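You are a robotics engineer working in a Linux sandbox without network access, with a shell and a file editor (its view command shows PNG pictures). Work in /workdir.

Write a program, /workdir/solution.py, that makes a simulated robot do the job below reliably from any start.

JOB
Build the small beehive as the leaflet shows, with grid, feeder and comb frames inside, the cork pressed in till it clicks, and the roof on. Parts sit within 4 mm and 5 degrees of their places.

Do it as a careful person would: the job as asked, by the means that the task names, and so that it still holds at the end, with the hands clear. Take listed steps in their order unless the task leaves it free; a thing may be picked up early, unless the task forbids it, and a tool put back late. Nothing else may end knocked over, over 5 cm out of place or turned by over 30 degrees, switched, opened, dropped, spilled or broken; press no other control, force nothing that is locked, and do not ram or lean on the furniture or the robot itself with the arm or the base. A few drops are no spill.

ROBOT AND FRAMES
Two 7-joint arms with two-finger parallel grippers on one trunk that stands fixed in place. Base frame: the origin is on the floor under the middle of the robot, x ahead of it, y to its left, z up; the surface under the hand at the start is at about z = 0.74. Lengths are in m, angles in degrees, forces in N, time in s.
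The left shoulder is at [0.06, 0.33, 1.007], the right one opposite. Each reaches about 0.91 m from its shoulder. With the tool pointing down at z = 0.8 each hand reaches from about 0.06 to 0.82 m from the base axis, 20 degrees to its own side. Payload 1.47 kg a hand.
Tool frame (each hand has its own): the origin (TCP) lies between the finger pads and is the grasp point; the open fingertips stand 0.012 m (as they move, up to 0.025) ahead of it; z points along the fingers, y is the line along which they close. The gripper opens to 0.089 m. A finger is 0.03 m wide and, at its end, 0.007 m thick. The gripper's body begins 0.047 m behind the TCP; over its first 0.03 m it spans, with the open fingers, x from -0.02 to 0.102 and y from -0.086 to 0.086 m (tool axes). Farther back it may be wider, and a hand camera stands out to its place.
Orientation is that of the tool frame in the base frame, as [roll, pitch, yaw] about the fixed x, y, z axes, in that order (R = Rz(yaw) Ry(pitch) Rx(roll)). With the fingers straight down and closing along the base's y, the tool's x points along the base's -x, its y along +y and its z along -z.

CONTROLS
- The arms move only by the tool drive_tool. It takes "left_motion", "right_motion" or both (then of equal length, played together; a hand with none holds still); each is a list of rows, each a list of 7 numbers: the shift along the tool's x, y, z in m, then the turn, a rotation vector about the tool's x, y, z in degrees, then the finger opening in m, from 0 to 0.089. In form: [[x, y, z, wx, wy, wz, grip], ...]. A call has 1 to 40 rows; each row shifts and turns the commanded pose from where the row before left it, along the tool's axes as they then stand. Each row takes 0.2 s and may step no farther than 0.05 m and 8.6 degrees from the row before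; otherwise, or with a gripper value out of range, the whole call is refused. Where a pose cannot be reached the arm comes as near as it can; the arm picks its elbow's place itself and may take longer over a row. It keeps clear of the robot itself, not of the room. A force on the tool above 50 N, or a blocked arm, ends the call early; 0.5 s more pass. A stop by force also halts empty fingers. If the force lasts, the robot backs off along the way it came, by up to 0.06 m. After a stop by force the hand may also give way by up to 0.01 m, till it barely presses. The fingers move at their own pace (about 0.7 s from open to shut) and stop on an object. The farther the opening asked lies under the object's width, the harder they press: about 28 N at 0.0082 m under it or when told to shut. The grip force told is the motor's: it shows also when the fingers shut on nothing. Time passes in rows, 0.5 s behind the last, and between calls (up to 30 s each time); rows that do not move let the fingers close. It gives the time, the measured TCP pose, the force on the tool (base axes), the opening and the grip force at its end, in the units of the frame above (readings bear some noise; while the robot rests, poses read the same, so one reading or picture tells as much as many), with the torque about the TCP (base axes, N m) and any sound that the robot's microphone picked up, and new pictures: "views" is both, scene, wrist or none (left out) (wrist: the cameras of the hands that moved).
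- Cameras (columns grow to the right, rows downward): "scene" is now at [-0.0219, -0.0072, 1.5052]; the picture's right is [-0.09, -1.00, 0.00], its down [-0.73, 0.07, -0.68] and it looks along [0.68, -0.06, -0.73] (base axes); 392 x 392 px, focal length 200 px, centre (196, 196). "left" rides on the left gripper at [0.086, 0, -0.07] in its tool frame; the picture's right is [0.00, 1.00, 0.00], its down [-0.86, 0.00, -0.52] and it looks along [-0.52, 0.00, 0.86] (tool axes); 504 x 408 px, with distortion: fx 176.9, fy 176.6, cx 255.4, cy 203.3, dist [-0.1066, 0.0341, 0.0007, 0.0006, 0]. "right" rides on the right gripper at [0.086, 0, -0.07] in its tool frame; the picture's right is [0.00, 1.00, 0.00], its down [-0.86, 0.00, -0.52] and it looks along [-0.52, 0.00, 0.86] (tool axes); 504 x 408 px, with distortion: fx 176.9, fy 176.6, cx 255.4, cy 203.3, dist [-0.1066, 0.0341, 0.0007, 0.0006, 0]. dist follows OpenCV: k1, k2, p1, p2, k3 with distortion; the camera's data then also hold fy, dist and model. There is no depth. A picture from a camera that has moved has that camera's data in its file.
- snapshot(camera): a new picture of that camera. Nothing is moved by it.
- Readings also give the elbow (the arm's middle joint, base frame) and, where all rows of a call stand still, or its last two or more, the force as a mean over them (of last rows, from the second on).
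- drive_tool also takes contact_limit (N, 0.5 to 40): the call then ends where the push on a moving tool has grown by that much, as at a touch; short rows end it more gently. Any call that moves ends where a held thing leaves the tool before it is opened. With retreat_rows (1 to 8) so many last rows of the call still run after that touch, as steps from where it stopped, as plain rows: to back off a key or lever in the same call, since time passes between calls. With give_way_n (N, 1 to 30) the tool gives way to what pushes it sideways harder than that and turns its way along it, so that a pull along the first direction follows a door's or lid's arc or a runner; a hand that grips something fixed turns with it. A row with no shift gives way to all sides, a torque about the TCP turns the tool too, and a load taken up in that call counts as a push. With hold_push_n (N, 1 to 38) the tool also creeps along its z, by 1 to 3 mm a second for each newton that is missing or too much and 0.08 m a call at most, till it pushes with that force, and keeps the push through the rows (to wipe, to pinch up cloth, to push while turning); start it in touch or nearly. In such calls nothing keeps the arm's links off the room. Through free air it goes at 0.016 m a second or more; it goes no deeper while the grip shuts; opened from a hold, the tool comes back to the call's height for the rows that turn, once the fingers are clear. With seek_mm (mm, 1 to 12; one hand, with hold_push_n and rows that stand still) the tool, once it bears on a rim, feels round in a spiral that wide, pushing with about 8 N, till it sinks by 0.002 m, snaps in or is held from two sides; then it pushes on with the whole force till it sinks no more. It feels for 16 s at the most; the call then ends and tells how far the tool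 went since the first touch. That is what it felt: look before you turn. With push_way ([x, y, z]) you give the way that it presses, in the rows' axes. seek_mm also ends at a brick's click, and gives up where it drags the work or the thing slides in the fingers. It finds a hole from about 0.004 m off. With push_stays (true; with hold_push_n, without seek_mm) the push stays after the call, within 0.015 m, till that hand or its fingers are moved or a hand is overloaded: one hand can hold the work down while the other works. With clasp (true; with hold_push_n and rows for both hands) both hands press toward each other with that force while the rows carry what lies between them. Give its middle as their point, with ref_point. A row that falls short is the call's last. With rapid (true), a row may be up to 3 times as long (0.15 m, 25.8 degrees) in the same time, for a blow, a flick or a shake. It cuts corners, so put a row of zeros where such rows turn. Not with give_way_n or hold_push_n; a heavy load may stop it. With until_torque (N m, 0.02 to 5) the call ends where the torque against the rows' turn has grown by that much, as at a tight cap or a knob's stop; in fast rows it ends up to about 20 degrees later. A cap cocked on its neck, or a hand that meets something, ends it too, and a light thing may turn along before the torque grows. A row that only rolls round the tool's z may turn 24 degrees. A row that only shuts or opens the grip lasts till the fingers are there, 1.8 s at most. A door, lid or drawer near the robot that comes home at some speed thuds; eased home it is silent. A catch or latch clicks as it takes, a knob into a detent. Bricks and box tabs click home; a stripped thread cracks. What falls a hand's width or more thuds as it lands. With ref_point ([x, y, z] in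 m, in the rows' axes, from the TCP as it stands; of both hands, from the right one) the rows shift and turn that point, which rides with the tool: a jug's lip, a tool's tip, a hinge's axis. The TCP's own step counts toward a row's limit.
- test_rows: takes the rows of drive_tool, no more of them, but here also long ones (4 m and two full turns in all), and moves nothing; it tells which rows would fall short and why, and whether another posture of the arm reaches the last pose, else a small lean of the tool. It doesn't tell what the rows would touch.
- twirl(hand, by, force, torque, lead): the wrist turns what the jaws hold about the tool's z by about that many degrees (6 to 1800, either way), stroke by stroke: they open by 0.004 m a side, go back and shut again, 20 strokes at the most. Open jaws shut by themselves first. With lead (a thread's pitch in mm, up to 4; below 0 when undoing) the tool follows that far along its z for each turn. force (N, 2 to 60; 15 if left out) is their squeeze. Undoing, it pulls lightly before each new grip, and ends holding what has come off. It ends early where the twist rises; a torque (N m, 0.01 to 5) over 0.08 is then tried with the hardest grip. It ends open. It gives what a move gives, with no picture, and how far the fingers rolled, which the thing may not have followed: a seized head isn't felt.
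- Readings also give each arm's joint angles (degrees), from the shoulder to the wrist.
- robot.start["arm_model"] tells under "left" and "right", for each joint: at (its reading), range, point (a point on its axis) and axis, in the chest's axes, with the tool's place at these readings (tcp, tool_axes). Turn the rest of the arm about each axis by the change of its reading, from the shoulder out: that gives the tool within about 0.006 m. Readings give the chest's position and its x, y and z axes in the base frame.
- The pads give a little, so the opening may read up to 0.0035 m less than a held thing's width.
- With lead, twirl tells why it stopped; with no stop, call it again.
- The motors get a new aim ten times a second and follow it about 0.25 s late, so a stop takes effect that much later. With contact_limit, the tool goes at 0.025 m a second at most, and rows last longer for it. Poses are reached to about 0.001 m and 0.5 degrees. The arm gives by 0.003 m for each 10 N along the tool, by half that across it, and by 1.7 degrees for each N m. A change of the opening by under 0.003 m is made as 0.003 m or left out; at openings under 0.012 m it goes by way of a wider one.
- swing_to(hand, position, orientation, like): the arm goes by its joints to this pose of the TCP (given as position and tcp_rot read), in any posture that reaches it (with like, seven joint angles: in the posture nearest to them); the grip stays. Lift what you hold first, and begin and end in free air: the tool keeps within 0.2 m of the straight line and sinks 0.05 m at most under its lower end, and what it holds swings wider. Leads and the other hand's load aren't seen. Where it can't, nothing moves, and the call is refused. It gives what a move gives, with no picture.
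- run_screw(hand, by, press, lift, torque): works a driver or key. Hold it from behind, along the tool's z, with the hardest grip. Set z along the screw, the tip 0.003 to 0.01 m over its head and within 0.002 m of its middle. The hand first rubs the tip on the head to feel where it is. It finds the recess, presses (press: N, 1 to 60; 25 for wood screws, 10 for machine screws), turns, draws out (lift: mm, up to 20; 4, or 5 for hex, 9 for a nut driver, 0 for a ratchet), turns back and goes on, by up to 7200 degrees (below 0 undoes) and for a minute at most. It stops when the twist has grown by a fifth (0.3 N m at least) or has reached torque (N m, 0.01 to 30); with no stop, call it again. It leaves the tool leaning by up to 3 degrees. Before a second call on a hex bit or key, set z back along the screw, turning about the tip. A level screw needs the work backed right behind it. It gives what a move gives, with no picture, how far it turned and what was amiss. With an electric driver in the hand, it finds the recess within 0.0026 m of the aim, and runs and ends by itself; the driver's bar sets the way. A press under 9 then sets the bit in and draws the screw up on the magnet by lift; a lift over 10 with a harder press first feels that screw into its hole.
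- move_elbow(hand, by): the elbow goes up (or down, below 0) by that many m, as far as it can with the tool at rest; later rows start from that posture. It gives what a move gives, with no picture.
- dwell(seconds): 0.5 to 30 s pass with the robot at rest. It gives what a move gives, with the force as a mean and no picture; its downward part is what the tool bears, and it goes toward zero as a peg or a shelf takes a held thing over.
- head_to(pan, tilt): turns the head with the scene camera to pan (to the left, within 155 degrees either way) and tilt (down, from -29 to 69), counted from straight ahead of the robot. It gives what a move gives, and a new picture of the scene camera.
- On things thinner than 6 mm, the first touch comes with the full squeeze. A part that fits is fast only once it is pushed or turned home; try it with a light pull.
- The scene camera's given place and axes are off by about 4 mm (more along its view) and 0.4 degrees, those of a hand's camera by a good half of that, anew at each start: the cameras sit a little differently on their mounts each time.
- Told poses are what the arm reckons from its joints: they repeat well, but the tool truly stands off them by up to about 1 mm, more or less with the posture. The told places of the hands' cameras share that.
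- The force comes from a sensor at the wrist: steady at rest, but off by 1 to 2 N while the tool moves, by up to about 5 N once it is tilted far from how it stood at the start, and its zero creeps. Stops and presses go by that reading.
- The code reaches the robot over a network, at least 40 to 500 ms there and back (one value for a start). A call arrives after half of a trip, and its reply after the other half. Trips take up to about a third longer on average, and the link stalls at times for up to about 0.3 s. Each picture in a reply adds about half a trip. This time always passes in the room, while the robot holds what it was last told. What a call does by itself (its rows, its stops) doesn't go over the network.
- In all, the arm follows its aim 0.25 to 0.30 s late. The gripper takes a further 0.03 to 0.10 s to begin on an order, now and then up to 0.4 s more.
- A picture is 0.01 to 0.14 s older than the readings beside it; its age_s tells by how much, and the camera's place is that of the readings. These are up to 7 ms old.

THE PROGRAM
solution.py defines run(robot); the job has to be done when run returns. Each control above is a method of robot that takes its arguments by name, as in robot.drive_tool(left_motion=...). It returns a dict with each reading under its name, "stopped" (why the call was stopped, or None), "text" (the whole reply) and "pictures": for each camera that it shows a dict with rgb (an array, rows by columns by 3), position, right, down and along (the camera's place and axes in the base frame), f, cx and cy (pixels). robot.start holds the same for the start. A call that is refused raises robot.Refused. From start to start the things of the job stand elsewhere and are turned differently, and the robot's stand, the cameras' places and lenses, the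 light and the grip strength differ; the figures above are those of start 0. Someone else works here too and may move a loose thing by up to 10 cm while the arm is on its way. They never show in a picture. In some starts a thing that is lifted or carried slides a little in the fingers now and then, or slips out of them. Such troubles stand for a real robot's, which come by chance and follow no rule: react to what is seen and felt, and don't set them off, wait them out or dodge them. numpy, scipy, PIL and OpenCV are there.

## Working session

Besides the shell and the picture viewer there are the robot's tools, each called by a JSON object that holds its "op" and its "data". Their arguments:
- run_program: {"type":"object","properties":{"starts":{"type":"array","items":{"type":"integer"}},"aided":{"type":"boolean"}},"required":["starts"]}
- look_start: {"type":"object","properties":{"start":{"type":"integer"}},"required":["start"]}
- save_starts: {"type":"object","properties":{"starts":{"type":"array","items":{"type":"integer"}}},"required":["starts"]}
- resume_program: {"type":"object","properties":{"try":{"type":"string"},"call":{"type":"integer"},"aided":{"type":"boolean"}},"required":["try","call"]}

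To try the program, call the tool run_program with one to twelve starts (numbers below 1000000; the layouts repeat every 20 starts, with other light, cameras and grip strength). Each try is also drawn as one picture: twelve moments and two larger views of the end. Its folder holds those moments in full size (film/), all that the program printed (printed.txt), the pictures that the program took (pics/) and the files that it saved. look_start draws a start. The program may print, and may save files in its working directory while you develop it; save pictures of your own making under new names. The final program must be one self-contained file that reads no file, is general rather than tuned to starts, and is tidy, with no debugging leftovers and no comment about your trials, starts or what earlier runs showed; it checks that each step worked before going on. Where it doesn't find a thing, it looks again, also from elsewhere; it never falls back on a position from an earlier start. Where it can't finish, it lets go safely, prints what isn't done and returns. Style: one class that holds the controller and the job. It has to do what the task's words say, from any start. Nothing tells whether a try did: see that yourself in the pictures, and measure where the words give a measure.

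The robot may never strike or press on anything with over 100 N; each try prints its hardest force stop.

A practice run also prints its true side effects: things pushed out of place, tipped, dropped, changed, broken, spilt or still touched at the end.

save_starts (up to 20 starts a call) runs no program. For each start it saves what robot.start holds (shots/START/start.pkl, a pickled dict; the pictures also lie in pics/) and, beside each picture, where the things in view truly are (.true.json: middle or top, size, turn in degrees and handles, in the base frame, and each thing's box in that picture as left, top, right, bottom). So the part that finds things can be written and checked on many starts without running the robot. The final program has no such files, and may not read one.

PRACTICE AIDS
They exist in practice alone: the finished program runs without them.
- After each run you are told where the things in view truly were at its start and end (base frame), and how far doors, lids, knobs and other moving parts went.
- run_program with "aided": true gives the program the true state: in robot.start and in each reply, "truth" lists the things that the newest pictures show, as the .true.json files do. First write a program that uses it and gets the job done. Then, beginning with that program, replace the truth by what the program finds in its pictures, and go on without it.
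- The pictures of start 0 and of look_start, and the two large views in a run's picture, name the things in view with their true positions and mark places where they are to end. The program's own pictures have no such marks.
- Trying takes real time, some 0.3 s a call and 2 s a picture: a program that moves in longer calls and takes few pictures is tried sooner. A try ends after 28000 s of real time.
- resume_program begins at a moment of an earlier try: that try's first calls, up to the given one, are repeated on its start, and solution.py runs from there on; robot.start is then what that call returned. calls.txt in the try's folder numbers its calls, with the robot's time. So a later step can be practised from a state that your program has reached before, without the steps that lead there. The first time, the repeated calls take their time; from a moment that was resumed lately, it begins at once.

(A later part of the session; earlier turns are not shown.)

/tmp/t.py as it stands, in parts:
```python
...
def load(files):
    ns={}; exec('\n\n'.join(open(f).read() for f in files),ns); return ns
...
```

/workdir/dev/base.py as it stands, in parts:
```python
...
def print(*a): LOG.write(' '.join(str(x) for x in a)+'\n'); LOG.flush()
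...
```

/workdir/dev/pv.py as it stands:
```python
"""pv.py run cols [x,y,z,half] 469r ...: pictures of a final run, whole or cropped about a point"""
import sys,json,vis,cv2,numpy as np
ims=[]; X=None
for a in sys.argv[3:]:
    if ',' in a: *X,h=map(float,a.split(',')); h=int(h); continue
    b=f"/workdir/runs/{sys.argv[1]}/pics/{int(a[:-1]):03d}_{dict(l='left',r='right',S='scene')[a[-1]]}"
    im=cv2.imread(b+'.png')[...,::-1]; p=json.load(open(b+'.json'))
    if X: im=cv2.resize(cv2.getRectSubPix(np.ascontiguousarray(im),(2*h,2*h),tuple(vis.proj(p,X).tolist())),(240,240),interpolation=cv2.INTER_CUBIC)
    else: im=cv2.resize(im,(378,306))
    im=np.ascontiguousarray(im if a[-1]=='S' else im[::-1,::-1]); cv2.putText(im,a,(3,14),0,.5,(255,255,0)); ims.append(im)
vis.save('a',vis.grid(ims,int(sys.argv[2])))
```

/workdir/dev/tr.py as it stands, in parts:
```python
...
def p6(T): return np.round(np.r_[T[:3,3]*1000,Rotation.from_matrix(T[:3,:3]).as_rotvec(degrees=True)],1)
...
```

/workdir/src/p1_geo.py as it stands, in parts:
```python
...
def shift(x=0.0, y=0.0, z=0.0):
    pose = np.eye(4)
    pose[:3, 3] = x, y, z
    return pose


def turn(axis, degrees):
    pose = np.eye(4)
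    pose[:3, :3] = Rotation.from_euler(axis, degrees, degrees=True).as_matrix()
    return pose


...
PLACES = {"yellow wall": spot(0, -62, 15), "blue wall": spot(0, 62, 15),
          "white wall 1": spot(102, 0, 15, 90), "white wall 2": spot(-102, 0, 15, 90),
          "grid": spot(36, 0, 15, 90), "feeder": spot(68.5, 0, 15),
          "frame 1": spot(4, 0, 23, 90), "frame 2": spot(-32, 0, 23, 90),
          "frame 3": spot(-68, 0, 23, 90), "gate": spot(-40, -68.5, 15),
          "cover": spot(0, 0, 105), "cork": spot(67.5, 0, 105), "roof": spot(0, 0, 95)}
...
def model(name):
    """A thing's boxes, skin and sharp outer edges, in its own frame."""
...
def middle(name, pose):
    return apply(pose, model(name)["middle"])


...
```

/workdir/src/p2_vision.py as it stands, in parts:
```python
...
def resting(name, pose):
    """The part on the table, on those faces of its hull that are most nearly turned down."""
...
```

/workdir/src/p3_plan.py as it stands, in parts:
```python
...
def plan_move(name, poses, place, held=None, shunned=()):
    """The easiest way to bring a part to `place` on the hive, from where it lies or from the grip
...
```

View /workdir/runs/050_start408/film.png

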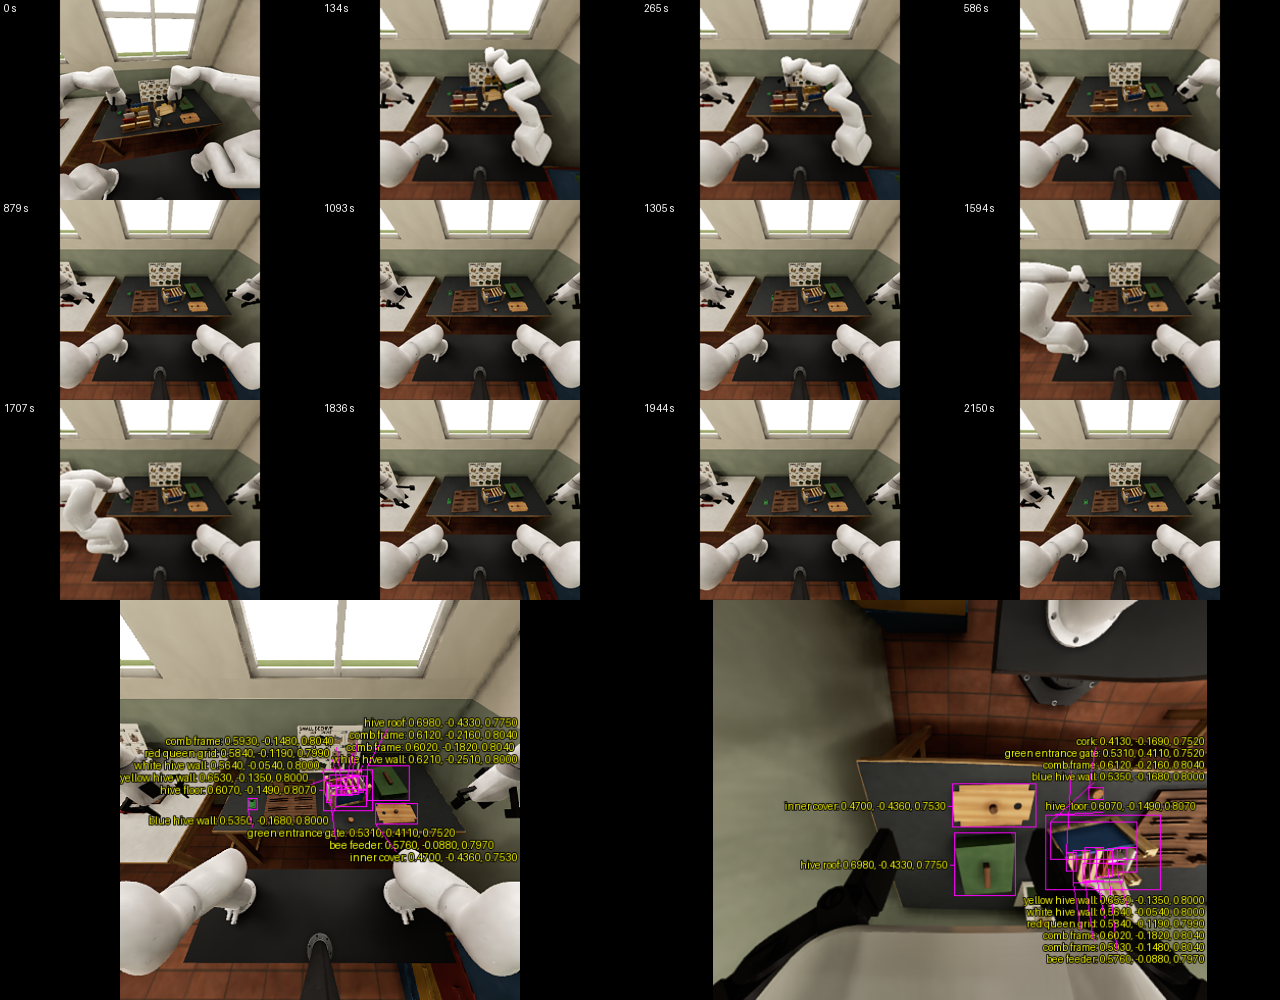

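```bash
cd /workdir/dev; export OMP_NUM_THREADS=1 OPENBLAS_NUM_THREADS=1 PYTHONPATH=.:$PYTHONPATH; grep -H 'STEP gate' ../runs/0[23]*_start8/log.txt ../runs/037_start108/log.txt; grep -E 'plan gate|find m[0-9]+ (hive|gate)' ../runs/037_start108/log.txt | cut -c1-150; ls ../runs/037_start108/state*|tr '\n' ' '|sed 's/..\/runs\/037_start108\///g'; echo; ls ../runs/050_start408/pics | grep png | tr '\n' ' ' | sed 's/_left.png/l/g; s/_right.png/r/g; s/_scene.png/S/g' | grep -o '41[0-9].*' | cut -c1-380; sed -n '412,470p' ../runs/050_start408/calls.txt | awk '{printf "%s:%s ",$1,substr($4,1,3)}'
```

```text
../runs/020_start8/log.txt:[351 776s] STEP gate cpu 83
../runs/024_start8/log.txt:[307 666s] STEP gate cpu 64
../runs/025_start8/log.txt:[381 842s] STEP gate cpu 94
../runs/037_start108/log.txt:[317 626s] STEP gate cpu 99
[32 62s]  find m1 hive True (642.3 -156.7 809.0 0.0 0.0 103.6) 0.74
[32 62s]  find m1 gate True (652.4 399.3 745.2 58.0 -37.8 -58.1) 0.86
[317 626s]  plan gate inf
[317 626s]  plan gate 6.0 left w44 lean0 (0.0 14.3 47.9 85.5 85.5 -57.1) right w18 lean0 (-0.0 -22.0 77.0 -127.3 127.3 0.0)
[317 626s]  plan gate inf
[365 719s]  find m50 hive True (605.2 -151.1 808.9 -0.0 -0.1 105.3) 0.88
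[365 719s]  find m50 gate True (652.6 399.3 745.0 58.1 -37.6 -58.2) 0.85
[365 719s]  plan gate 6.0 left w44 lean0 (0.0 14.3 47.9 85.5 85.5 -57.1) right w18 lean0 (-0.0 -22.0 77.0 -127.3 127.3 0.0)
[376 754s]  plan gate 6.0 left w44 lean0 (0.0 14.3 47.9 85.5 85.5 -57.1) right w18 lean0 (-0.0 -22.0 77.0 -127.3 127.3 0.0)
[392 780s]  plan gate 1.0 right w18 lean0 (-0.0 -22.0 77.0 -127.3 127.3 0.0)
state130.pkl state162.pkl state193.pkl state223.pkl state255.pkl state286.pkl state317.pkl state32.pkl state332.pkl state411.pkl state442.pkl state480.pkl state63.pkl state96.pkl 
414l 417l 426S 427S 430l 432l 434l 436l 439l 444r 446r 448r 450r 454r 460l 463l 473S 474S 476l 478l 480l 482l 485l 489r 491r 493r 495r 498r 505l 508l 519S 520S 522l 524l 526l 528l 531l 535r 537r 539r 541r 544r 557S 558S 561l 563l 565l 567l 570l 574r 576r 578r 580r 583r 599S 600S 603l 605l 607l 609l 612l 616r 618r 620r 622r 625r 638S 639S 642l 644l 646l 648l 651l 655r 657r 659r 
412:dri 413:sna 414:dri 415:dri 416:sna 417:dri 418:dri 419:dri 420:dri 421:dri 422:dri 423:dri 424:swi 425:hea 426:sna 427:swi 428:sna 429:swi 430:sna 431:swi 432:sna 433:swi 434:sna 435:swi 436:swi 437:sna 438:dri 439:swi 440:swi 441:sna 442:swi 443:sna 444:swi 445:sna 446:swi 447:sna 448:swi 449:swi 450:sna 451:dri 452:swi 453:swi 454:swi 455:dri 456:sna 457:dri 458:dri 459:sna 460:dri 461:dri 462:dri 463:dri 464:dri 465:dri 466:dri 467:dri 468:swi 469:hea 470:sna 
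```

```bash
cd /workdir/dev; export OMP_NUM_THREADS=1 OPENBLAS_NUM_THREADS=1 PYTHONPATH=.:$PYTHONPATH; python3 pv.py 050_start408 5 0.654,0.401,0.75,90 460l 463l 505l 508l 0.64,0.40,0.75,60 522l 524l 561l 563l 603l 605l
cat > v16.py <<'P'
"""gate plans by how it lies"""
from tr import *
from multiprocessing import Pool
P=pickle.load(open('/workdir/runs/037_start108/state411.pkl','rb'))['poses']
def one(c):
    base=shift(.55,.42,.8)@turn('z',c[1])@turn('xy',c[0])@shift(*-model('gate')['middle'])
    pose=next(resting('gate',base))
    p=plan_move('gate',{**P,'gate':pose},PLACES['gate'])
    return f"{c} z{middle('gate',pose)[2]:.3f} {p.cost:.1f} "+'>'.join(f'{g.hand[0]}{g.width*1000:.0f}' for g in p.grips)
if __name__=='__main__':
    print(p6(P['hive']@shift(*model('hive')['middle'])))
    with Pool(2) as Q:
        print(' | '.join(Q.map(one,[(a,y) for a in((-90,0),(70,0),(20,90),(180,0)) for y in(0,90,180,270)])))
P
timeout 500 python3 v16.py
```

```text
[ 605.4 -151.   808.9   -0.    -0.1  105.4]
((-90, 0), 0) z0.752 inf  | ((-90, 0), 90) z0.752 inf  | ((-90, 0), 180) z0.752 inf  | ((-90, 0), 270) z0.752 inf  | ((70, 0), 0) z0.744 6.2 l44>r18 | ((70, 0), 90) z0.744 6.8 l44>r18 | ((70, 0), 180) z0.744 6.2 l44>r18 | ((70, 0), 270) z0.744 6.2 l44>r18 | ((20, 90), 0) z0.762 6.5 l3>r18 | ((20, 90), 90) z0.762 6.5 l3>r18 | ((20, 90), 180) z0.762 6.5 l3>r18 | ((20, 90), 270) z0.762 6.5 l3>r18 | ((180, 0), 0) z0.774 7.0 l3>r18 | ((180, 0), 90) z0.774 7.0 l3>r18 | ((180, 0), 180) z0.774 7.0 l3>r18 | ((180, 0), 270) z0.774 7.0 l3>r18
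```

View /workdir/view/a.png

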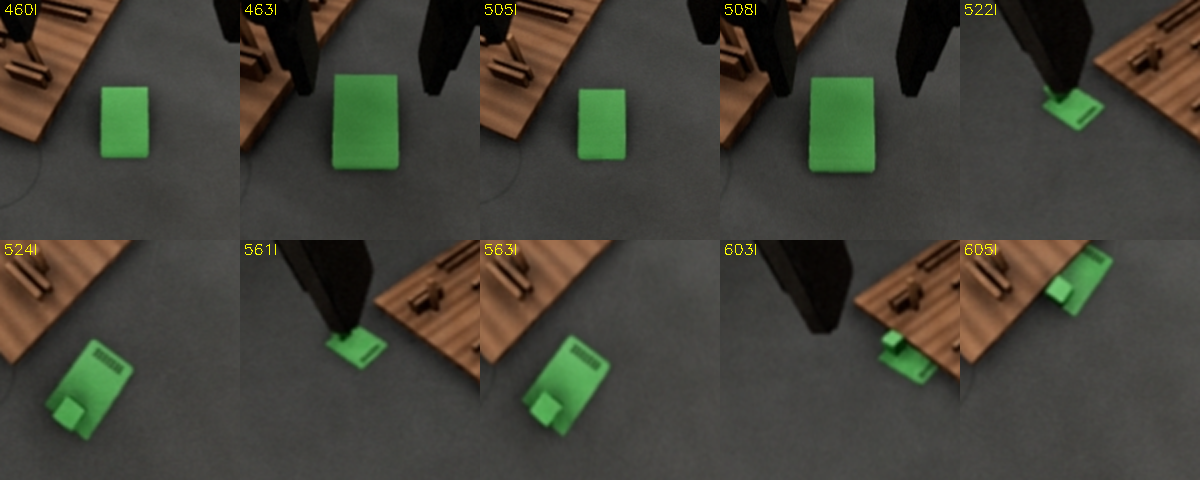

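```bash
cd /workdir; ls dev src; wc -l src/*.py; cmp solution.py dev/final_v5.py && echo same
```

```text
dev:
acc.py
b1.py
b2.py
ba.py
ba2.py
ba3.py
base.py
big.py
build.sh
c1.py
c2.py
c3.py
cases.txt
ck.py
ck2.py
ck3.py
col1.py
col2.py
col3.py
cols.pkl
cols2.pkl
cols3.pkl
cr.py
dims.py
e1.py
e2.py
e3.py
e4.py
e5.py
e6.py
e7.py
e8.py
ed.py
exp.sh
final_v1.py
final_v2.py
final_v3.py
final_v4.py
final_v5.py
fs.py
hook.py
lay.py
lg.sh
m1.py
m2.pkl
m2.py
m2v.py
m3.pkl
m3.py
m4.py
m5.py
mc.py
mem.py
mv.py
pv.py
q1.py
q10.py
q2.py
q3.py
q4.py
q5.py
q5b.py
q6.py
q7.py
q8.py
q9.py
sb.py
slips.py
sm.sh
src_bak1
src_bak10
src_bak11
src_bak12
src_bak13
src_bak2
src_bak3
src_bak4
src_bak5
src_bak6
src_bak7
src_bak8
src_bak9
st.py
stress.py
stress.sh
sv.py
t1.py
t10.py
t2.py
t3.py
t4.py
t5.py
t6.py
t7.py
t8.py
t9.py
tr.py
v1.py
v10.py
v11.py
v12.py
v13.py
v14.py
v15.py
v16.py
v2.py
v3.py
v4.py
v5.py
v6.py
v7.py
v8.py
v9.py
vis.py
w1.py
w2.py
w3.py
w4.py
w5.py
w6.py
x1.py
x2.py
y1.py
y2.py
ylib.py
z1.py
z2.py
zf.py
zg.py
zm.py
zp.py
zz.py

src:
p1_geo.py
p2_vision.py
p3_plan.py
p4_job.py
  326 src/p1_geo.py
  506 src/p2_vision.py
  483 src/p3_plan.py
  626 src/p4_job.py
 1941 total
same
```

```bash
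cd /workdir; cat src/p3_plan.py
```

```text
# ------------------------------------------------------------------------------------- planning

UPPER_ARM, FOREARM, WRIST_OFFSET, WRIST_TO_TCP = 0.2977, 0.3512, 0.076, 0.247
UP = np.array([0.0, 0.0, 1.0])
REACH_MARGIN = 0.006
BACK_LEAN = 42
CRUISE = 1.06
CARRY = TABLE + 0.17
RUN_IN = 0.037
SCOOP = 38
STRADDLE = 0.086
DRAW = shift(x=-0.04)
MEETING_PLACES = np.array([(0.48 + x, y, CRUISE - 0.01) for x in (0, -0.04, 0.04, 0.08, 0.12)
                           for y in sorted(np.linspace(-0.25, 0.25, 11), key=abs)])
CAMERA = shift(0.086, 0, -0.07) @ turn("y", -31.1)
TABLE_TOP = shift(z=TABLE), np.array([[[0.0, 1.3], [-1.0, 1.0], [-0.1, 0.0]]])

# The ways the fingers close on a part, as turns of its y axis about its z and x axes.
FACES, ENDS, EDGES = (0, 0), (90, 0), (0, 90)


def holds(xs, ys, zs, way, width, depths):
    """The middle of each grip, its way and width, and how far the fingertips go past the middle."""
    return [(point, way, width, depth) for *point, depth in itertools.product(xs, ys, zs, depths)]


def plate_holds(xs, height, thickness):
    return (holds(xs, [0], (12, 45, 78), FACES, thickness, (12, 0))
            + holds(xs[1:-1], [0], [height / 2], EDGES, height,
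                    thickness / 2 - np.array([1.5, 3, 6])))


# Where each part is held to build it in, and where else it may be picked up when it has fallen.
HOLDS = {
    "yellow wall": holds((-70, -45, -20, 0, 65), [0], [72], FACES, 8, [18]),
    "blue wall": holds((-70, -45, -20, 0, 65), [0], [72], FACES, 8, [18]),
    "white wall": holds((-36, -18, 0, 18, 36), [0], [72], FACES, 8, [18]),
    "grid": holds((-36, -18, 0, 18, 36), [0], [72], FACES, 6, [18]),
    "frame": holds((-44, -22, 0, 22, 44), [0], [78], FACES, 16, [24]),
    "feeder": holds([0], [0], [70], FACES, 8, (18, 6)),
    "gate": [((0, y, 57), ENDS, 18, depth) for y, depth in ((-15, 8), (-19, 7), (-22, 5))]
    + holds([0], [0], (24, 33, 42, 49, 55), ENDS, 44, (3, 5, 8))
    + holds((-12, 12), [0], (14, 28), FACES, 3, [9]),
    "cover": [((0, 0, 16), way, 22, depth) for way in (FACES, ENDS) for depth in (7.5, 4)],
    "cork": [((0, 0, z), (way, 0), 28, depth) for way in range(0, 180, 15)
             for z, depth in ((17, 6.5), (17, 2), (19, 1))],
    "roof": holds([0], [0], [60], FACES, 20, (9.5, 5)),
    "hive": holds((-102, 102), (-62, 62), [124], FACES, 26, [10]),
    "rack": holds([-110], [90], [52], FACES, 8, [12]),
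}
RESCUE_HOLDS = {
    "yellow wall": plate_holds((-83, -45, -10, 10, 65, 83), 90, 8)
    + holds([36], [7], (30, 45), ENDS, 15, (1.8, 0))
    + holds([-40], [-8], [27], ENDS, 55.4, (2.8, 0)),
    "blue wall": plate_holds((-83, -45, -10, 10, 65, 83), 90, 8)
    + holds([36], [-7], (30, 45), ENDS, 15, (1.8, 0)),
    "white wall": plate_holds((-43, -20, 0, 20, 43), 90, 8),
    "grid": plate_holds((-45, -20, 0, 20, 45), 89, 6),
    "frame": holds((-50, 0, 50), [0], (8, 40), FACES, 9, (12, 2))
    + holds((-58, -30, 0, 30, 58), [0], [78], FACES, 16, [6])
    + holds((-40, -20, 0, 20, 40), [0], [41], EDGES, 82, (3, 1.5, -1.5, -6))
    + holds((-73, -30, 0, 30, 73), [0], [77.5], EDGES, 9, (6, 3, -4.2)),
    "feeder": holds([0], (-28, 0, 28), (15, 40), ENDS, 51.5, (12, 0))
    + holds([0], (-24, 24), [30], EDGES, 60, (10, -8)),
    "cover": holds((-94, -45, 0, 45, 94), (-54, 0, 54), [3], EDGES, 6, (12, 0)),
    "cork": holds([0], [0], [-1.5], ENDS, 28, (6, 3)),
    "roof": holds((-35, 35), [0], [60], FACES, 20, (9.5, 5, 0))
    + holds((-60, 0, 60), (-82, 82), [14], FACES, 6, (16, 6))
    + holds((-122, 122), [0], [14], ENDS, 6, (16, 6)),
}
# The turns about its upright axis that leave a part as it is.
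TWINS = {"white wall": (0, 180), "grid": (0, 180), "frame": (0, 180), "feeder": (0, 180),
         "roof": (0, 180), "cork": range(0, 360, 60)}
# How high over its place a part meets each narrow opening on its way down.
ENTRIES = {"yellow wall": [120], "blue wall": [120], "white wall": [120], "grid": [90],
           "feeder": [90], "frame": [82, 8], "gate": [40], "cover": [30], "cork": [8],
           "roof": [40]}

Grip = collections.namedtuple("Grip", "hand pose width lean")
Plan = collections.namedtuple("Plan", "cost grips place")


def shoulder(hand):
    return np.array([0.06, 0.33 * SIDE[hand], 1.007])


def angle_about(axis, first, second):
    return np.arctan2(dot(np.cross(first, second), axis), dot(first, second))


def posture(hand, tools):
    """The elbow-up arm for each tool pose: joint angles, reach to spare, elbow and wrist."""
    axis = tools[..., :3, 2]
    hub = forearm = tools[..., :3, 3] - WRIST_TO_TCP * axis - shoulder(hand)
    for _ in range(3):
        hinge = unit(np.cross(forearm, axis))
        wrist = hub - WRIST_OFFSET * np.cross(axis, hinge)
        span, ahead = length(wrist)[..., None], unit(wrist * [1, 1, 0])
        upper, lower = (np.arccos(wrist[..., 2:] / span) + sign * np.arccos(
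            np.clip((near ** 2 + span ** 2 - far ** 2) / (2 * near * span), -1, 1))
            for sign, near, far in ((-1, UPPER_ARM, FOREARM), (1, FOREARM, UPPER_ARM)))
        elbow = UPPER_ARM * (ahead * np.sin(upper) + UP * np.cos(upper))
        upper, lower = upper - np.radians(10.16), lower + np.radians(12.75)
        forearm = ahead * np.sin(lower) + UP * np.cos(lower)
    joints = np.concatenate([
        angle_about(UP, np.array([1, 0, 0]), ahead), upper, 0 * upper, lower - upper,
        angle_about(forearm, np.cross(UP, ahead), hinge), angle_about(hinge, forearm, axis),
        angle_about(axis, np.cross(axis, hinge), tools[..., :3, 0])], axis=-1)
    joints[..., ::2] *= -SIDE[hand]
    return {"joints": np.degrees(joints), "spare": UPPER_ARM + FOREARM - span[..., 0],
            "elbow": elbow + shoulder(hand), "wrist": wrist + shoulder(hand)}


def strain(hand, tools, margin=REACH_MARGIN):
    """How awkward each tool pose is for the arm; infinite where it is out of reach."""
    arm = posture(hand, tools)
    _, _, _, elbow, twist, bend, roll = np.abs(np.moveaxis(arm["joints"], -1, 0))
    cost = ((np.maximum(0.05 - arm["spare"], 0) / 0.04) ** 2 + np.maximum(roll - 150, 0) / 25
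            + np.maximum(30 - bend, 0) / 20)
    possible = ((arm["spare"] > margin) & (arm["joints"][..., 1] > -BACK_LEAN) & (elbow < 170)
                & (twist < 130) & (bend > 10) & (bend < 150) & (roll < 173))
    return np.where(possible, cost, np.inf)


def tilt(poses):
    """The angle of each tool pose from straight down, in degrees."""
    return np.degrees(np.arccos(np.clip(-poses[..., 2, 2], -1, 1)))


def has_fallen(pose):
    """Whether a part does not stand upright on the table or in the rack."""
    return bool(pose[2, 2] < 0.99 or pose[2, 3] > TABLE + 0.02)


def stands_on(name, base, poses):
    """Whether a part's middle is over the hive floor or the rack."""
    point = middle(name, inverse(poses[base]) @ poses[name])
    return contains(model(base)["boxes"][:1, :2], point[None, :2]).item()


def within_reach(hand, tools):
    """The tool poses, drawn in where the arm is too short, or out where it would lean far back."""
    tools = tools.copy()
    for _ in range(4):
        arm = posture(hand, tools)
        outward = (np.maximum(1 - BACK_LEAN - arm["joints"][..., 1], 0) * 3 * MM
                   - np.maximum(REACH_MARGIN - arm["spare"], 0))
        tools[..., :3, 3] += outward[..., None] * unit((arm["wrist"] - shoulder(hand)) * [1, 1, 0])
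    return tools


def climb(hand, tools, count=10, height=CRUISE):
    """The way from each tool pose up to a height."""
    rise = np.maximum(height - tools[..., 2, 3], 0)
    poses = np.repeat(tools[None], count + 1, axis=0)
    poses[..., 2, 3] += np.multiply.outer(np.linspace(0, 1, count + 1) ** 1.3, rise)
    poses[1:] = within_reach(hand, poses[1:])
    return poses


def stages(hand, start, joints, goal, stride):
    """Poses on the way to `goal`, between which the tool turns by `stride` degrees at most."""
    change = posture(hand, goal)["joints"] - joints
    shares = np.linspace(0, 1, int(np.abs(change[[0, 4, 6]]).sum() / stride) + 2)[1:-1]
    axis = unit(np.cross(start[:3, 2], goal[:3, 2]))
    swivel = axis @ start[:3, :3] * angle_about(axis, start[:3, 2], goal[:3, 2])
    for share in shares:
        pose = within_reach(hand, shift(*share * (goal - start)[:3, 3]) @ start
                            @ nudge([0, 0, 0, *share * swivel]))
        roll = joints[6] + share * change[6]
        yield pose @ turn("z", SIDE[hand] * (posture(hand, pose)["joints"][6] - roll))
    yield goal


def carrying_height(name, tools, in_hand):
    """How high each tool pose has to be for the part and the hand to pass over the hive."""
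    points = np.vstack([apply(in_hand, model(name)["corners"]), *corners(hand_boxes(0.03))])
    return CARRY - (tools[..., 2, :3] @ points.T).min(-1)


def low_route(hand, name, in_hand, stops, poses):
    """The way of a laden hand through the stops, just over the hive; None if it is not free."""
    way = [stops[0]]
    for stop in stops[1:]:
        for stage in stages(hand, way[-1], posture(hand, way[-1])["joints"], stop, 20):
            way += between(way[-1], stage, 0.035)
    way = np.array(way)
    way[:, 2, 3] = np.maximum(way[:, 2, 3], carrying_height(name, way, in_hand))
    bodies = opaque(without(poses, name))
    for lift in (0, 0.025, 0.05):
        tools = within_reach(hand, shift(z=lift) @ way)
        room = np.minimum(clearance(tools, hand_boxes(0.03), bodies),
                          clearance(tools @ in_hand, model(name)["boxes"], bodies))
        if room.min() > 0.008 and strain(hand, tools, margin=2 * MM).max() < np.inf:
            return tools
    return None


def round_the_corner(poses, tool, target):
    """A stop on the gate's way to `target` that takes it round the open hive, not over it."""
    along = middle("gate", inverse(poses["hive"]) @ poses["gate"])[0]
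    corner = poses["hive"] @ shift(np.clip(along, -0.15, 0.15), -0.09)
    return shift(*(corner - target)[:2, 3]) @ tool


def leaned(lean):
    """The turn of a hand about its fingertips; at a steep lean it scoops a plate up by its rim."""
    return shift(z=0.018) @ turn("x", lean) @ shift(z=-0.018)


def allowance(lean):
    """How much wider than a part the fingers open."""
    return 0.018 if abs(lean) == SCOOP else 0.01


def perch(hand, tool, poses):
    """The lowest pose over `tool` from which the wide open hand can safely have a look."""
    tools = within_reach(hand, np.array([shift(z=z) @ tool for z in (0.07, 0.1, 0.13, 0.16)]))
    return tools[np.minimum(clearance(tools, hand_boxes(WIDE_OPEN), opaque(poses)), 0.012).argmax()]


def close_ups(name, poses):
    """A hand, and its poses all round a part from which the camera sees that from near."""
    rounds = []
    for hand in HANDS:
        tools = np.array([perch(hand, pointing_down(*middle(name, poses[name]) - 0.02 * UP, yaw)
                                @ turn("y", -15), poses) for yaw in range(0, 360, 72)])
        tools = tools[np.argsort(posture(hand, tools)["joints"][:, 6])]
        costs = strain(hand, climb(hand, tools, 3), margin=4 * MM).max(0)
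        costs[clearance(tools, hand_boxes(WIDE_OPEN), opaque(poses)) < 0.008] = np.inf
        rounds.append((np.minimum(costs, 9).sum(), hand, tools[costs < np.inf]))
    return min(rounds)[1:]


def rolled(tool, side, angle, push):
    """The pose of the wide open hand, pushed along (mm) and rolled about one of its fingertips."""
    tip = shift(0, side * WIDE_OPEN / 2, fingertip(WIDE_OPEN))
    return tool @ shift(y=-side * push * MM) @ tip @ turn("x", side * angle) @ inverse(tip)


def parking(hand, roll, laden):
    """A tool pose at the hand's own side (over the table if laden), the last joint near `roll`."""
    x, y, yaw = (0.52, 0.46, 196) if laden else (0.3, 0.52, 218)
    return pointing_down(x, y * SIDE[hand], CRUISE, (yaw + np.clip(roll, -140, 140)) * SIDE[hand])


def above(name, place, height):
    """A part's pose on its way down; the gate runs its foot along the wall to find its guides."""
    lean = (name == "gate") * np.clip((height / MM - 14) / 22, 0, 1)
    return place @ shift(y=1.8 * MM * lean ** 2, z=height) @ turn("x", 4 * lean)


def hover(name, place):
    """Where a part waits over its place, touching nothing."""
    return above(name, place @ spot(0, -10 * (name == "gate"), 0),
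                 (ENTRIES[kind(name)][0] + 8) * MM)


@functools.lru_cache(None)
def grip_choices(name, fallen=False):
    """Tool poses in a part's frame at which both pads and nothing else meet it, with their widths
    and costs."""
    poses, widths, costs = [], [], []
    part = np.eye(4), model(name)["boxes" if name == "cork" else "cores"]
    for point, way, width, depth in HOLDS[name] + RESCUE_HOLDS.get(name, []) * fallen:
        tools = np.array([spot(*point) @ turn("zx", way) @ turn("z", flip) @ turn("y", angle)
                          for flip in (0, 180) for angle in np.arange(0, 360, 7.5)]
                         ) @ shift(z=depth * MM - fingertip(width * MM))
        tools = tools[gap(tools, hand_boxes((width + 3) * MM), np.eye(4),
                          model(name)["cores"]) > 1 * MM]
        for side in (0, 1):
            pad = hand_boxes(width * MM)[side:4:2]
            tools = tools[gap(tools @ shift(y=(14 * side - 7) * MM), pad, *part) < -2.5 * MM]
        poses.extend(tools)
        widths.extend([width * MM] * len(tools))
        costs.extend([(point[0] / 60) ** 2 - depth / 20 + 5 * (width * MM > STRADDLE)] * len(tools))
    return np.array(poses), np.array(widths), np.array(costs) - min(costs)


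def resemblance(tools, tool):
    """From 0 to 1, how much each of the tool poses is like the given one or its mirror image."""
    aligned = np.abs(tools[:, :3, 1] @ tool[:3, 1]) * (tools[:, :3, 2] @ tool[:3, 2])
    return np.exp(-(length(tools[:, :3, 3] - tool[:3, 3]) / 0.02) ** 2 - (1 - aligned) / 0.05)


def is_firm(name, grip):
    return resemblance(grip_choices(kind(name))[0], grip.pose).max() > 0.4


def hand_sweep(grip):
    """A grip's pose, and the boxes that the hand fills as it closes and opens."""
    ends = np.array([hand_boxes(grip.width), hand_boxes(min(grip.width + 0.012, WIDE_OPEN))])
    return grip.pose, np.stack([ends[..., 0].min(0), ends[..., 1].max(0)], axis=2)


def access(hand, name, choices, bodies, pose, start, lean=0):
    """For each grip, the cost of holding a part at `pose`, of moving it straight between there
    and `start`, and of climbing from `start`."""
    grips, widths, costs = choices
    tools, starts = (at @ grips @ leaned(lean) for at in (pose, start))
    costs = costs + (tilt(tools) / 30) ** 2 + min(abs(lean), 8)
    costs += np.maximum(strain(hand, tools), strain(hand, starts))
    approach = climb(hand, shift(z=0.055) @ starts @ shift(z=-0.05), 4)
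    approach[0] = tools @ shift(z=-RUN_IN)
    costs[strain(hand, approach, margin=4 * MM).max(0) == np.inf] = np.inf
    if abs(lean) == SCOOP:
        room = gap(grips @ leaned(lean), hand_boxes(widths.min() + allowance(lean)), np.eye(4),
                   model(name)["cores"])
        costs[(widths > 0.01) | (room < 1.5 * MM)] = np.inf
    lies_flat = abs(pose[2, 1]) > 0.97
    costs[tilt(tools) > np.where(widths > STRADDLE, 18 * lies_flat - 1,
                                 95 if has_fallen(pose) else 62)] = np.inf
    for width in set(widths[costs < np.inf]):
        chosen = (costs < np.inf) & (widths == width)
        way = climb(hand, starts[chosen], 6)
        hand_room = clearance([tools[chosen], tools[chosen] @ shift(z=-0.05), *way[:4]],
                              hand_boxes(min(width + allowance(lean) - 4 * MM, WIDE_OPEN)), bodies)
        hand_room = np.minimum(hand_room.reshape(6, -1).min(0),
                               gap(tools[chosen], hand_boxes(width), *TABLE_TOP) + 0.3 * MM)
        part_room = clearance(way[1:5] @ inverse(grips[chosen]), model(name)["cores"], bodies)
        costs[chosen] += np.where((hand_room > 1 * MM) & (part_room.reshape(4, -1).min(0) > 0),
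                                  np.maximum(1 - hand_room / (8 * MM), 0), np.inf)
    return costs


def plan_move(name, poses, place, held=None, shunned=()):
    """The easiest way to bring a part to `place` on the hive, from where it lies or from the grip
    `held`: one grip, or two with a hand-over between them, which another may have to follow.
    Tool poses near the `shunned` ones are avoided."""
    bodies = opaque(without(poses, name))
    firm = grip_choices(kind(name))
    if held:
        present = held.pose, held.width, 0 if is_firm(name, held) else np.inf
        firm = [np.concatenate([column, [own]]) for column, own in zip(firm, present)]
    choices = firm if held else grip_choices(kind(name), has_fallen(poses[name]))
    (grips, widths, _), count = choices, len(firm[0])
    fresh = np.where(np.arange(count) < count - bool(held), 0, np.inf)
    leans, picks, puts = (0, 3, -3) + (SCOOP, -SCOOP) * (len(grips) > count), {}, {}
    places = [place @ turn("z", twin) for twin in TWINS.get(kind(name), [0])]
    for hand in HANDS:
        if held:
            picks[hand] = np.where((fresh > 0) & (hand == held.hand), 0, np.inf)[None]
        else:
            picks[hand] = np.array([access(hand, name, choices, bodies, poses[name],
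                                           shift(z=0.015) @ poses[name], lean) for lean in leans])
            picks[hand] += sum(3 * resemblance(poses[name] @ grips, tool) for tool in shunned)
        puts[hand] = np.array([access(hand, name, firm, bodies, poses["hive"] @ twin,
                                      poses["hive"] @ hover(name, twin)) for twin in places])

    def grip(hand, index, picked):
        return Grip(hand, grips[index], widths[index],
                    picked * leans[picks[hand][:, index].argmin()])

    best = Plan(np.inf, [], place)
    for hand in HANDS:
        rolls = posture(hand, np.array([poses[name], *poses["hive"] @ places])[:, None]
                        @ firm[0])["joints"][..., 6]
        costs = picks[hand].min(0)[:count] + puts[hand] + ((rolls[1:] - rolls[0]) / 250) ** 2
        twin, index = np.unravel_index(costs.argmin(), costs.shape)
        if costs.min() < best.cost:
            best = Plan(costs.min(), [grip(hand, index, True)], places[twin])
    for and_back, hand in itertools.product((False, True), HANDS):
        firsts = np.flatnonzero(picks[hand].min(0) < best.cost)
        onward = 12 + firm[2] + puts[hand].min() if and_back else 5 + puts[OTHER[hand]].min(0)
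        costs = picks[hand].min(0)[firsts, None] + onward + fresh
        costs[np.abs(grips[firsts, :3, 2] @ firm[0][:, :3, 2].T) > np.cos(np.radians(30))] = np.inf
        order = zip(*np.unravel_index(np.argsort(costs, None)[:4000], costs.shape))
        for rank, (row, second) in enumerate(order):
            if costs[row, second] + rank / 300 >= best.cost:
                break
            pair = [grip(hand, firsts[row], True), grip(OTHER[hand], second, False)]
            if gap(*hand_sweep(pair[0]), *hand_sweep(pair[1]))[0] > 3 * MM:
                cost = costs[row, second] + meetings(*pair, MEETING_PLACES[:1])[1].min()
                if cost < best.cost:
                    best = Plan(cost, pair, place)
    return best


def post_grip(name, poses):
    """The easiest grip on a post of the hive floor or the rack; None if there is none."""
    grips, widths, _ = grip_choices(name)
    tools = poses[name] @ grips
    room = clearance(tools, hand_boxes(widths[0] + 0.01), opaque(poses))
    costs = np.array([np.where(room > 2 * MM, strain(hand, tools) + (tilt(tools) / 30) ** 2, np.inf)
                      for hand in HANDS])
    side, index = np.unravel_index(costs.argmin(), costs.shape)
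    return Grip(HANDS[side], grips[index], widths[index], 0) if costs.min() < np.inf else None


def elbow_room(places, table, poses):
    """How far each place on the table is from the table's edge and from the things on it."""
    edges = ConvexHull(table[:, :2]).equations
    things = np.vstack([apply(pose, model(name)["skin"][0]) for name, pose in poses.items()])
    return np.minimum(-(places[:, :2] @ edges[:, :2].T + edges[:, 2]).max(1),
                      cdist(places[:, :2], things[:, :2]).min(1))


def plan_rake(name, poses, table, shunned):
    """A hand, its pose just over a part and a shift that drags the part into the open; or None."""
    pose, others = poses[name], without(poses, name)
    points, normals, _, _ = model(name)["skin"]
    points = apply(pose, points[normals @ pose[2, :3] > 0.55])
    points = points[np.argsort(length(points - points.mean(0)))[:32:4]]
    tools = np.array([pointing_down(*point, yaw) @ turn("y", lean) for point in points
                      for yaw in range(0, 360, 30) for lean in (0, 25, -25)])
    tools = shift(z=0.012) @ tools @ shift(z=-fingertip(0))
    drags = np.array([(poses["hive"] @ turn("z", bearing))[:3, 0] * reach
                      for bearing in range(0, 360, 15) for reach in (0.04, 0.07, 0.1, 0.14)])
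    ends = middle(name, pose) + drags
    merits = (np.minimum(elbow_room(ends, table, without(others, "rack")), 0.14) - length(drags) / 5
              - np.maximum(length(ends[:, :2]) - 0.68, 0))
    for drag in drags[np.argsort(-merits)]:
        way = np.array([shift(*share * drag) for share in np.linspace(0, 1, 6)])
        if clearance(way[1:] @ pose, model(name)["cores"], opaque(others)).min() < -5 * MM:
            continue
        room = clearance(way[:, None] @ tools, hand_boxes(0), opaque(others)).reshape(6, -1).min(0)
        costs = np.array([strain(hand, way[:, None] @ tools).max(0) for hand in HANDS])
        costs += (np.where(room > 3 * MM, tilt(tools) / 25, np.inf) + np.linspace(0, 1, len(tools))
                  + sum(3 * resemblance(tools, tool) for tool in shunned))
        if costs.min() < np.inf:
            side, index = np.unravel_index(costs.argmin(), costs.shape)
            return HANDS[side], tools[index], shift(*drag)
    return None


def meetings(giver, taker, places):
    """Poses of a part for a hand-over, each hand pointing in and down, and their costs: a row
    for each place."""
    axes = {grip.hand: grip.pose[:3, 2] for grip in (giver, taker)}
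    left, up = unit(axes["right"] - axes["left"]), -unit(axes["right"] + axes["left"])
    pose = np.eye(4)
    pose[:3, :3] = [np.cross(left, up), left, up]
    sways = np.array(list(itertools.product((0, 15, -15), (0, 20, -20, -40), (0, 20, -20))))
    poses = np.tile(np.eye(4), (len(places), len(sways), 1, 1))
    poses[..., :3, :3] = Rotation.from_euler("xyz", sways, degrees=True).as_matrix()
    poses[..., :3, 3] = places[:, None]
    poses = poses @ pose @ shift(*-giver.pose[:3, 3])
    return poses, length(sways) / 50 + sum(strain(grip.hand, poses @ grip.pose @ shift(z=-back)) / 2
                                           for grip in (giver, taker) for back in (0, 0.11))


def arm_gap(hand, tools, other_tool):
    """For each tool pose, how far the middle line of that arm stays from the other arm's."""
    def line(side, poses):
        arm, shares = posture(side, poses), np.linspace(0, 1, 6)[:, None, None]
        return np.concatenate([arm["wrist"] + shares * (end - arm["wrist"]) for end in (
            arm["elbow"], (poses @ shift(z=-0.08))[:, :3, 3])])

    return length(line(hand, tools)[:, None] - line(OTHER[hand], other_tool[None])).min((0, 1))


def viewpoints(hand, name, poses, seat, other_tool, other_opening):
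    """Free tool poses from which a hand's camera sees most of a part in the other hand, now and
    on its seat, the best first."""
    tools = np.array([shift(*middle(name, poses[name])) @ turn("z", bearing)
                      @ turn("y", 180 - slope) @ shift(z=-away) @ turn("z", roll)
                      @ inverse(CAMERA) for bearing in range(0, 360, 20) for slope in (40, 55, 70)
                      for away in (0.2, 0.25, 0.31) for roll in (0, 40, -40, 80, -80)])
    costs = strain(hand, tools) + (tilt(tools) / 70) ** 2
    costs[posture(hand, shift(z=0.08) @ tools)["joints"][:, 1] < -BACK_LEAN] = np.inf
    tools, costs = tools[costs < 1.5], costs[costs < 1.5]
    own, other = hand_boxes(WIDE_OPEN), hand_boxes(other_opening)
    way = climb(hand, tools, 2)
    room = clearance(way, own, opaque(poses) + [(other_tool, other), TABLE_TOP])
    free = (room.reshape(3, -1).min(0) > 0.035) & (arm_gap(hand, way[-1], other_tool) > 0.18)
    for drop in (-0.05, 0, 0.06, 0.12):
        lowered = shift(z=-drop) @ other_tool
        free &= arm_gap(hand, tools, lowered) > 0.18
        free &= clearance(tools, own, [(lowered, other)]) > 0.035

    def area_seen(tool, pose):
        points, normals, _, _ = model(name)["skin"]
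        points, eye = apply(pose, points + MM * normals), (tool @ CAMERA)[:3, 3]
        facing = dot(eye - points, normals @ pose[:3, :3].T)[:, 0] / length(eye - points) ** 2
        hands = [(pose @ inverse(poses[name]) @ other_tool, other), (tool, own[:-2])]
        return facing[facing > 0] @ ~hidden(eye, points[facing > 0],
                                            opaque({**poses, name: pose}) + hands)

    tools, costs = tools[free], costs[free]
    sights = unit((np.array([other_tool, *tools]) @ CAMERA)[:, :3, 3] - middle(name, poses[name]))
    merits = length(np.cross(sights[1:], sights[0])) * [
        area_seen(tool, poses[name]) + area_seen(tool, seat) for tool in tools]
    return tools[np.argsort(-merits / (1 + costs))]
```

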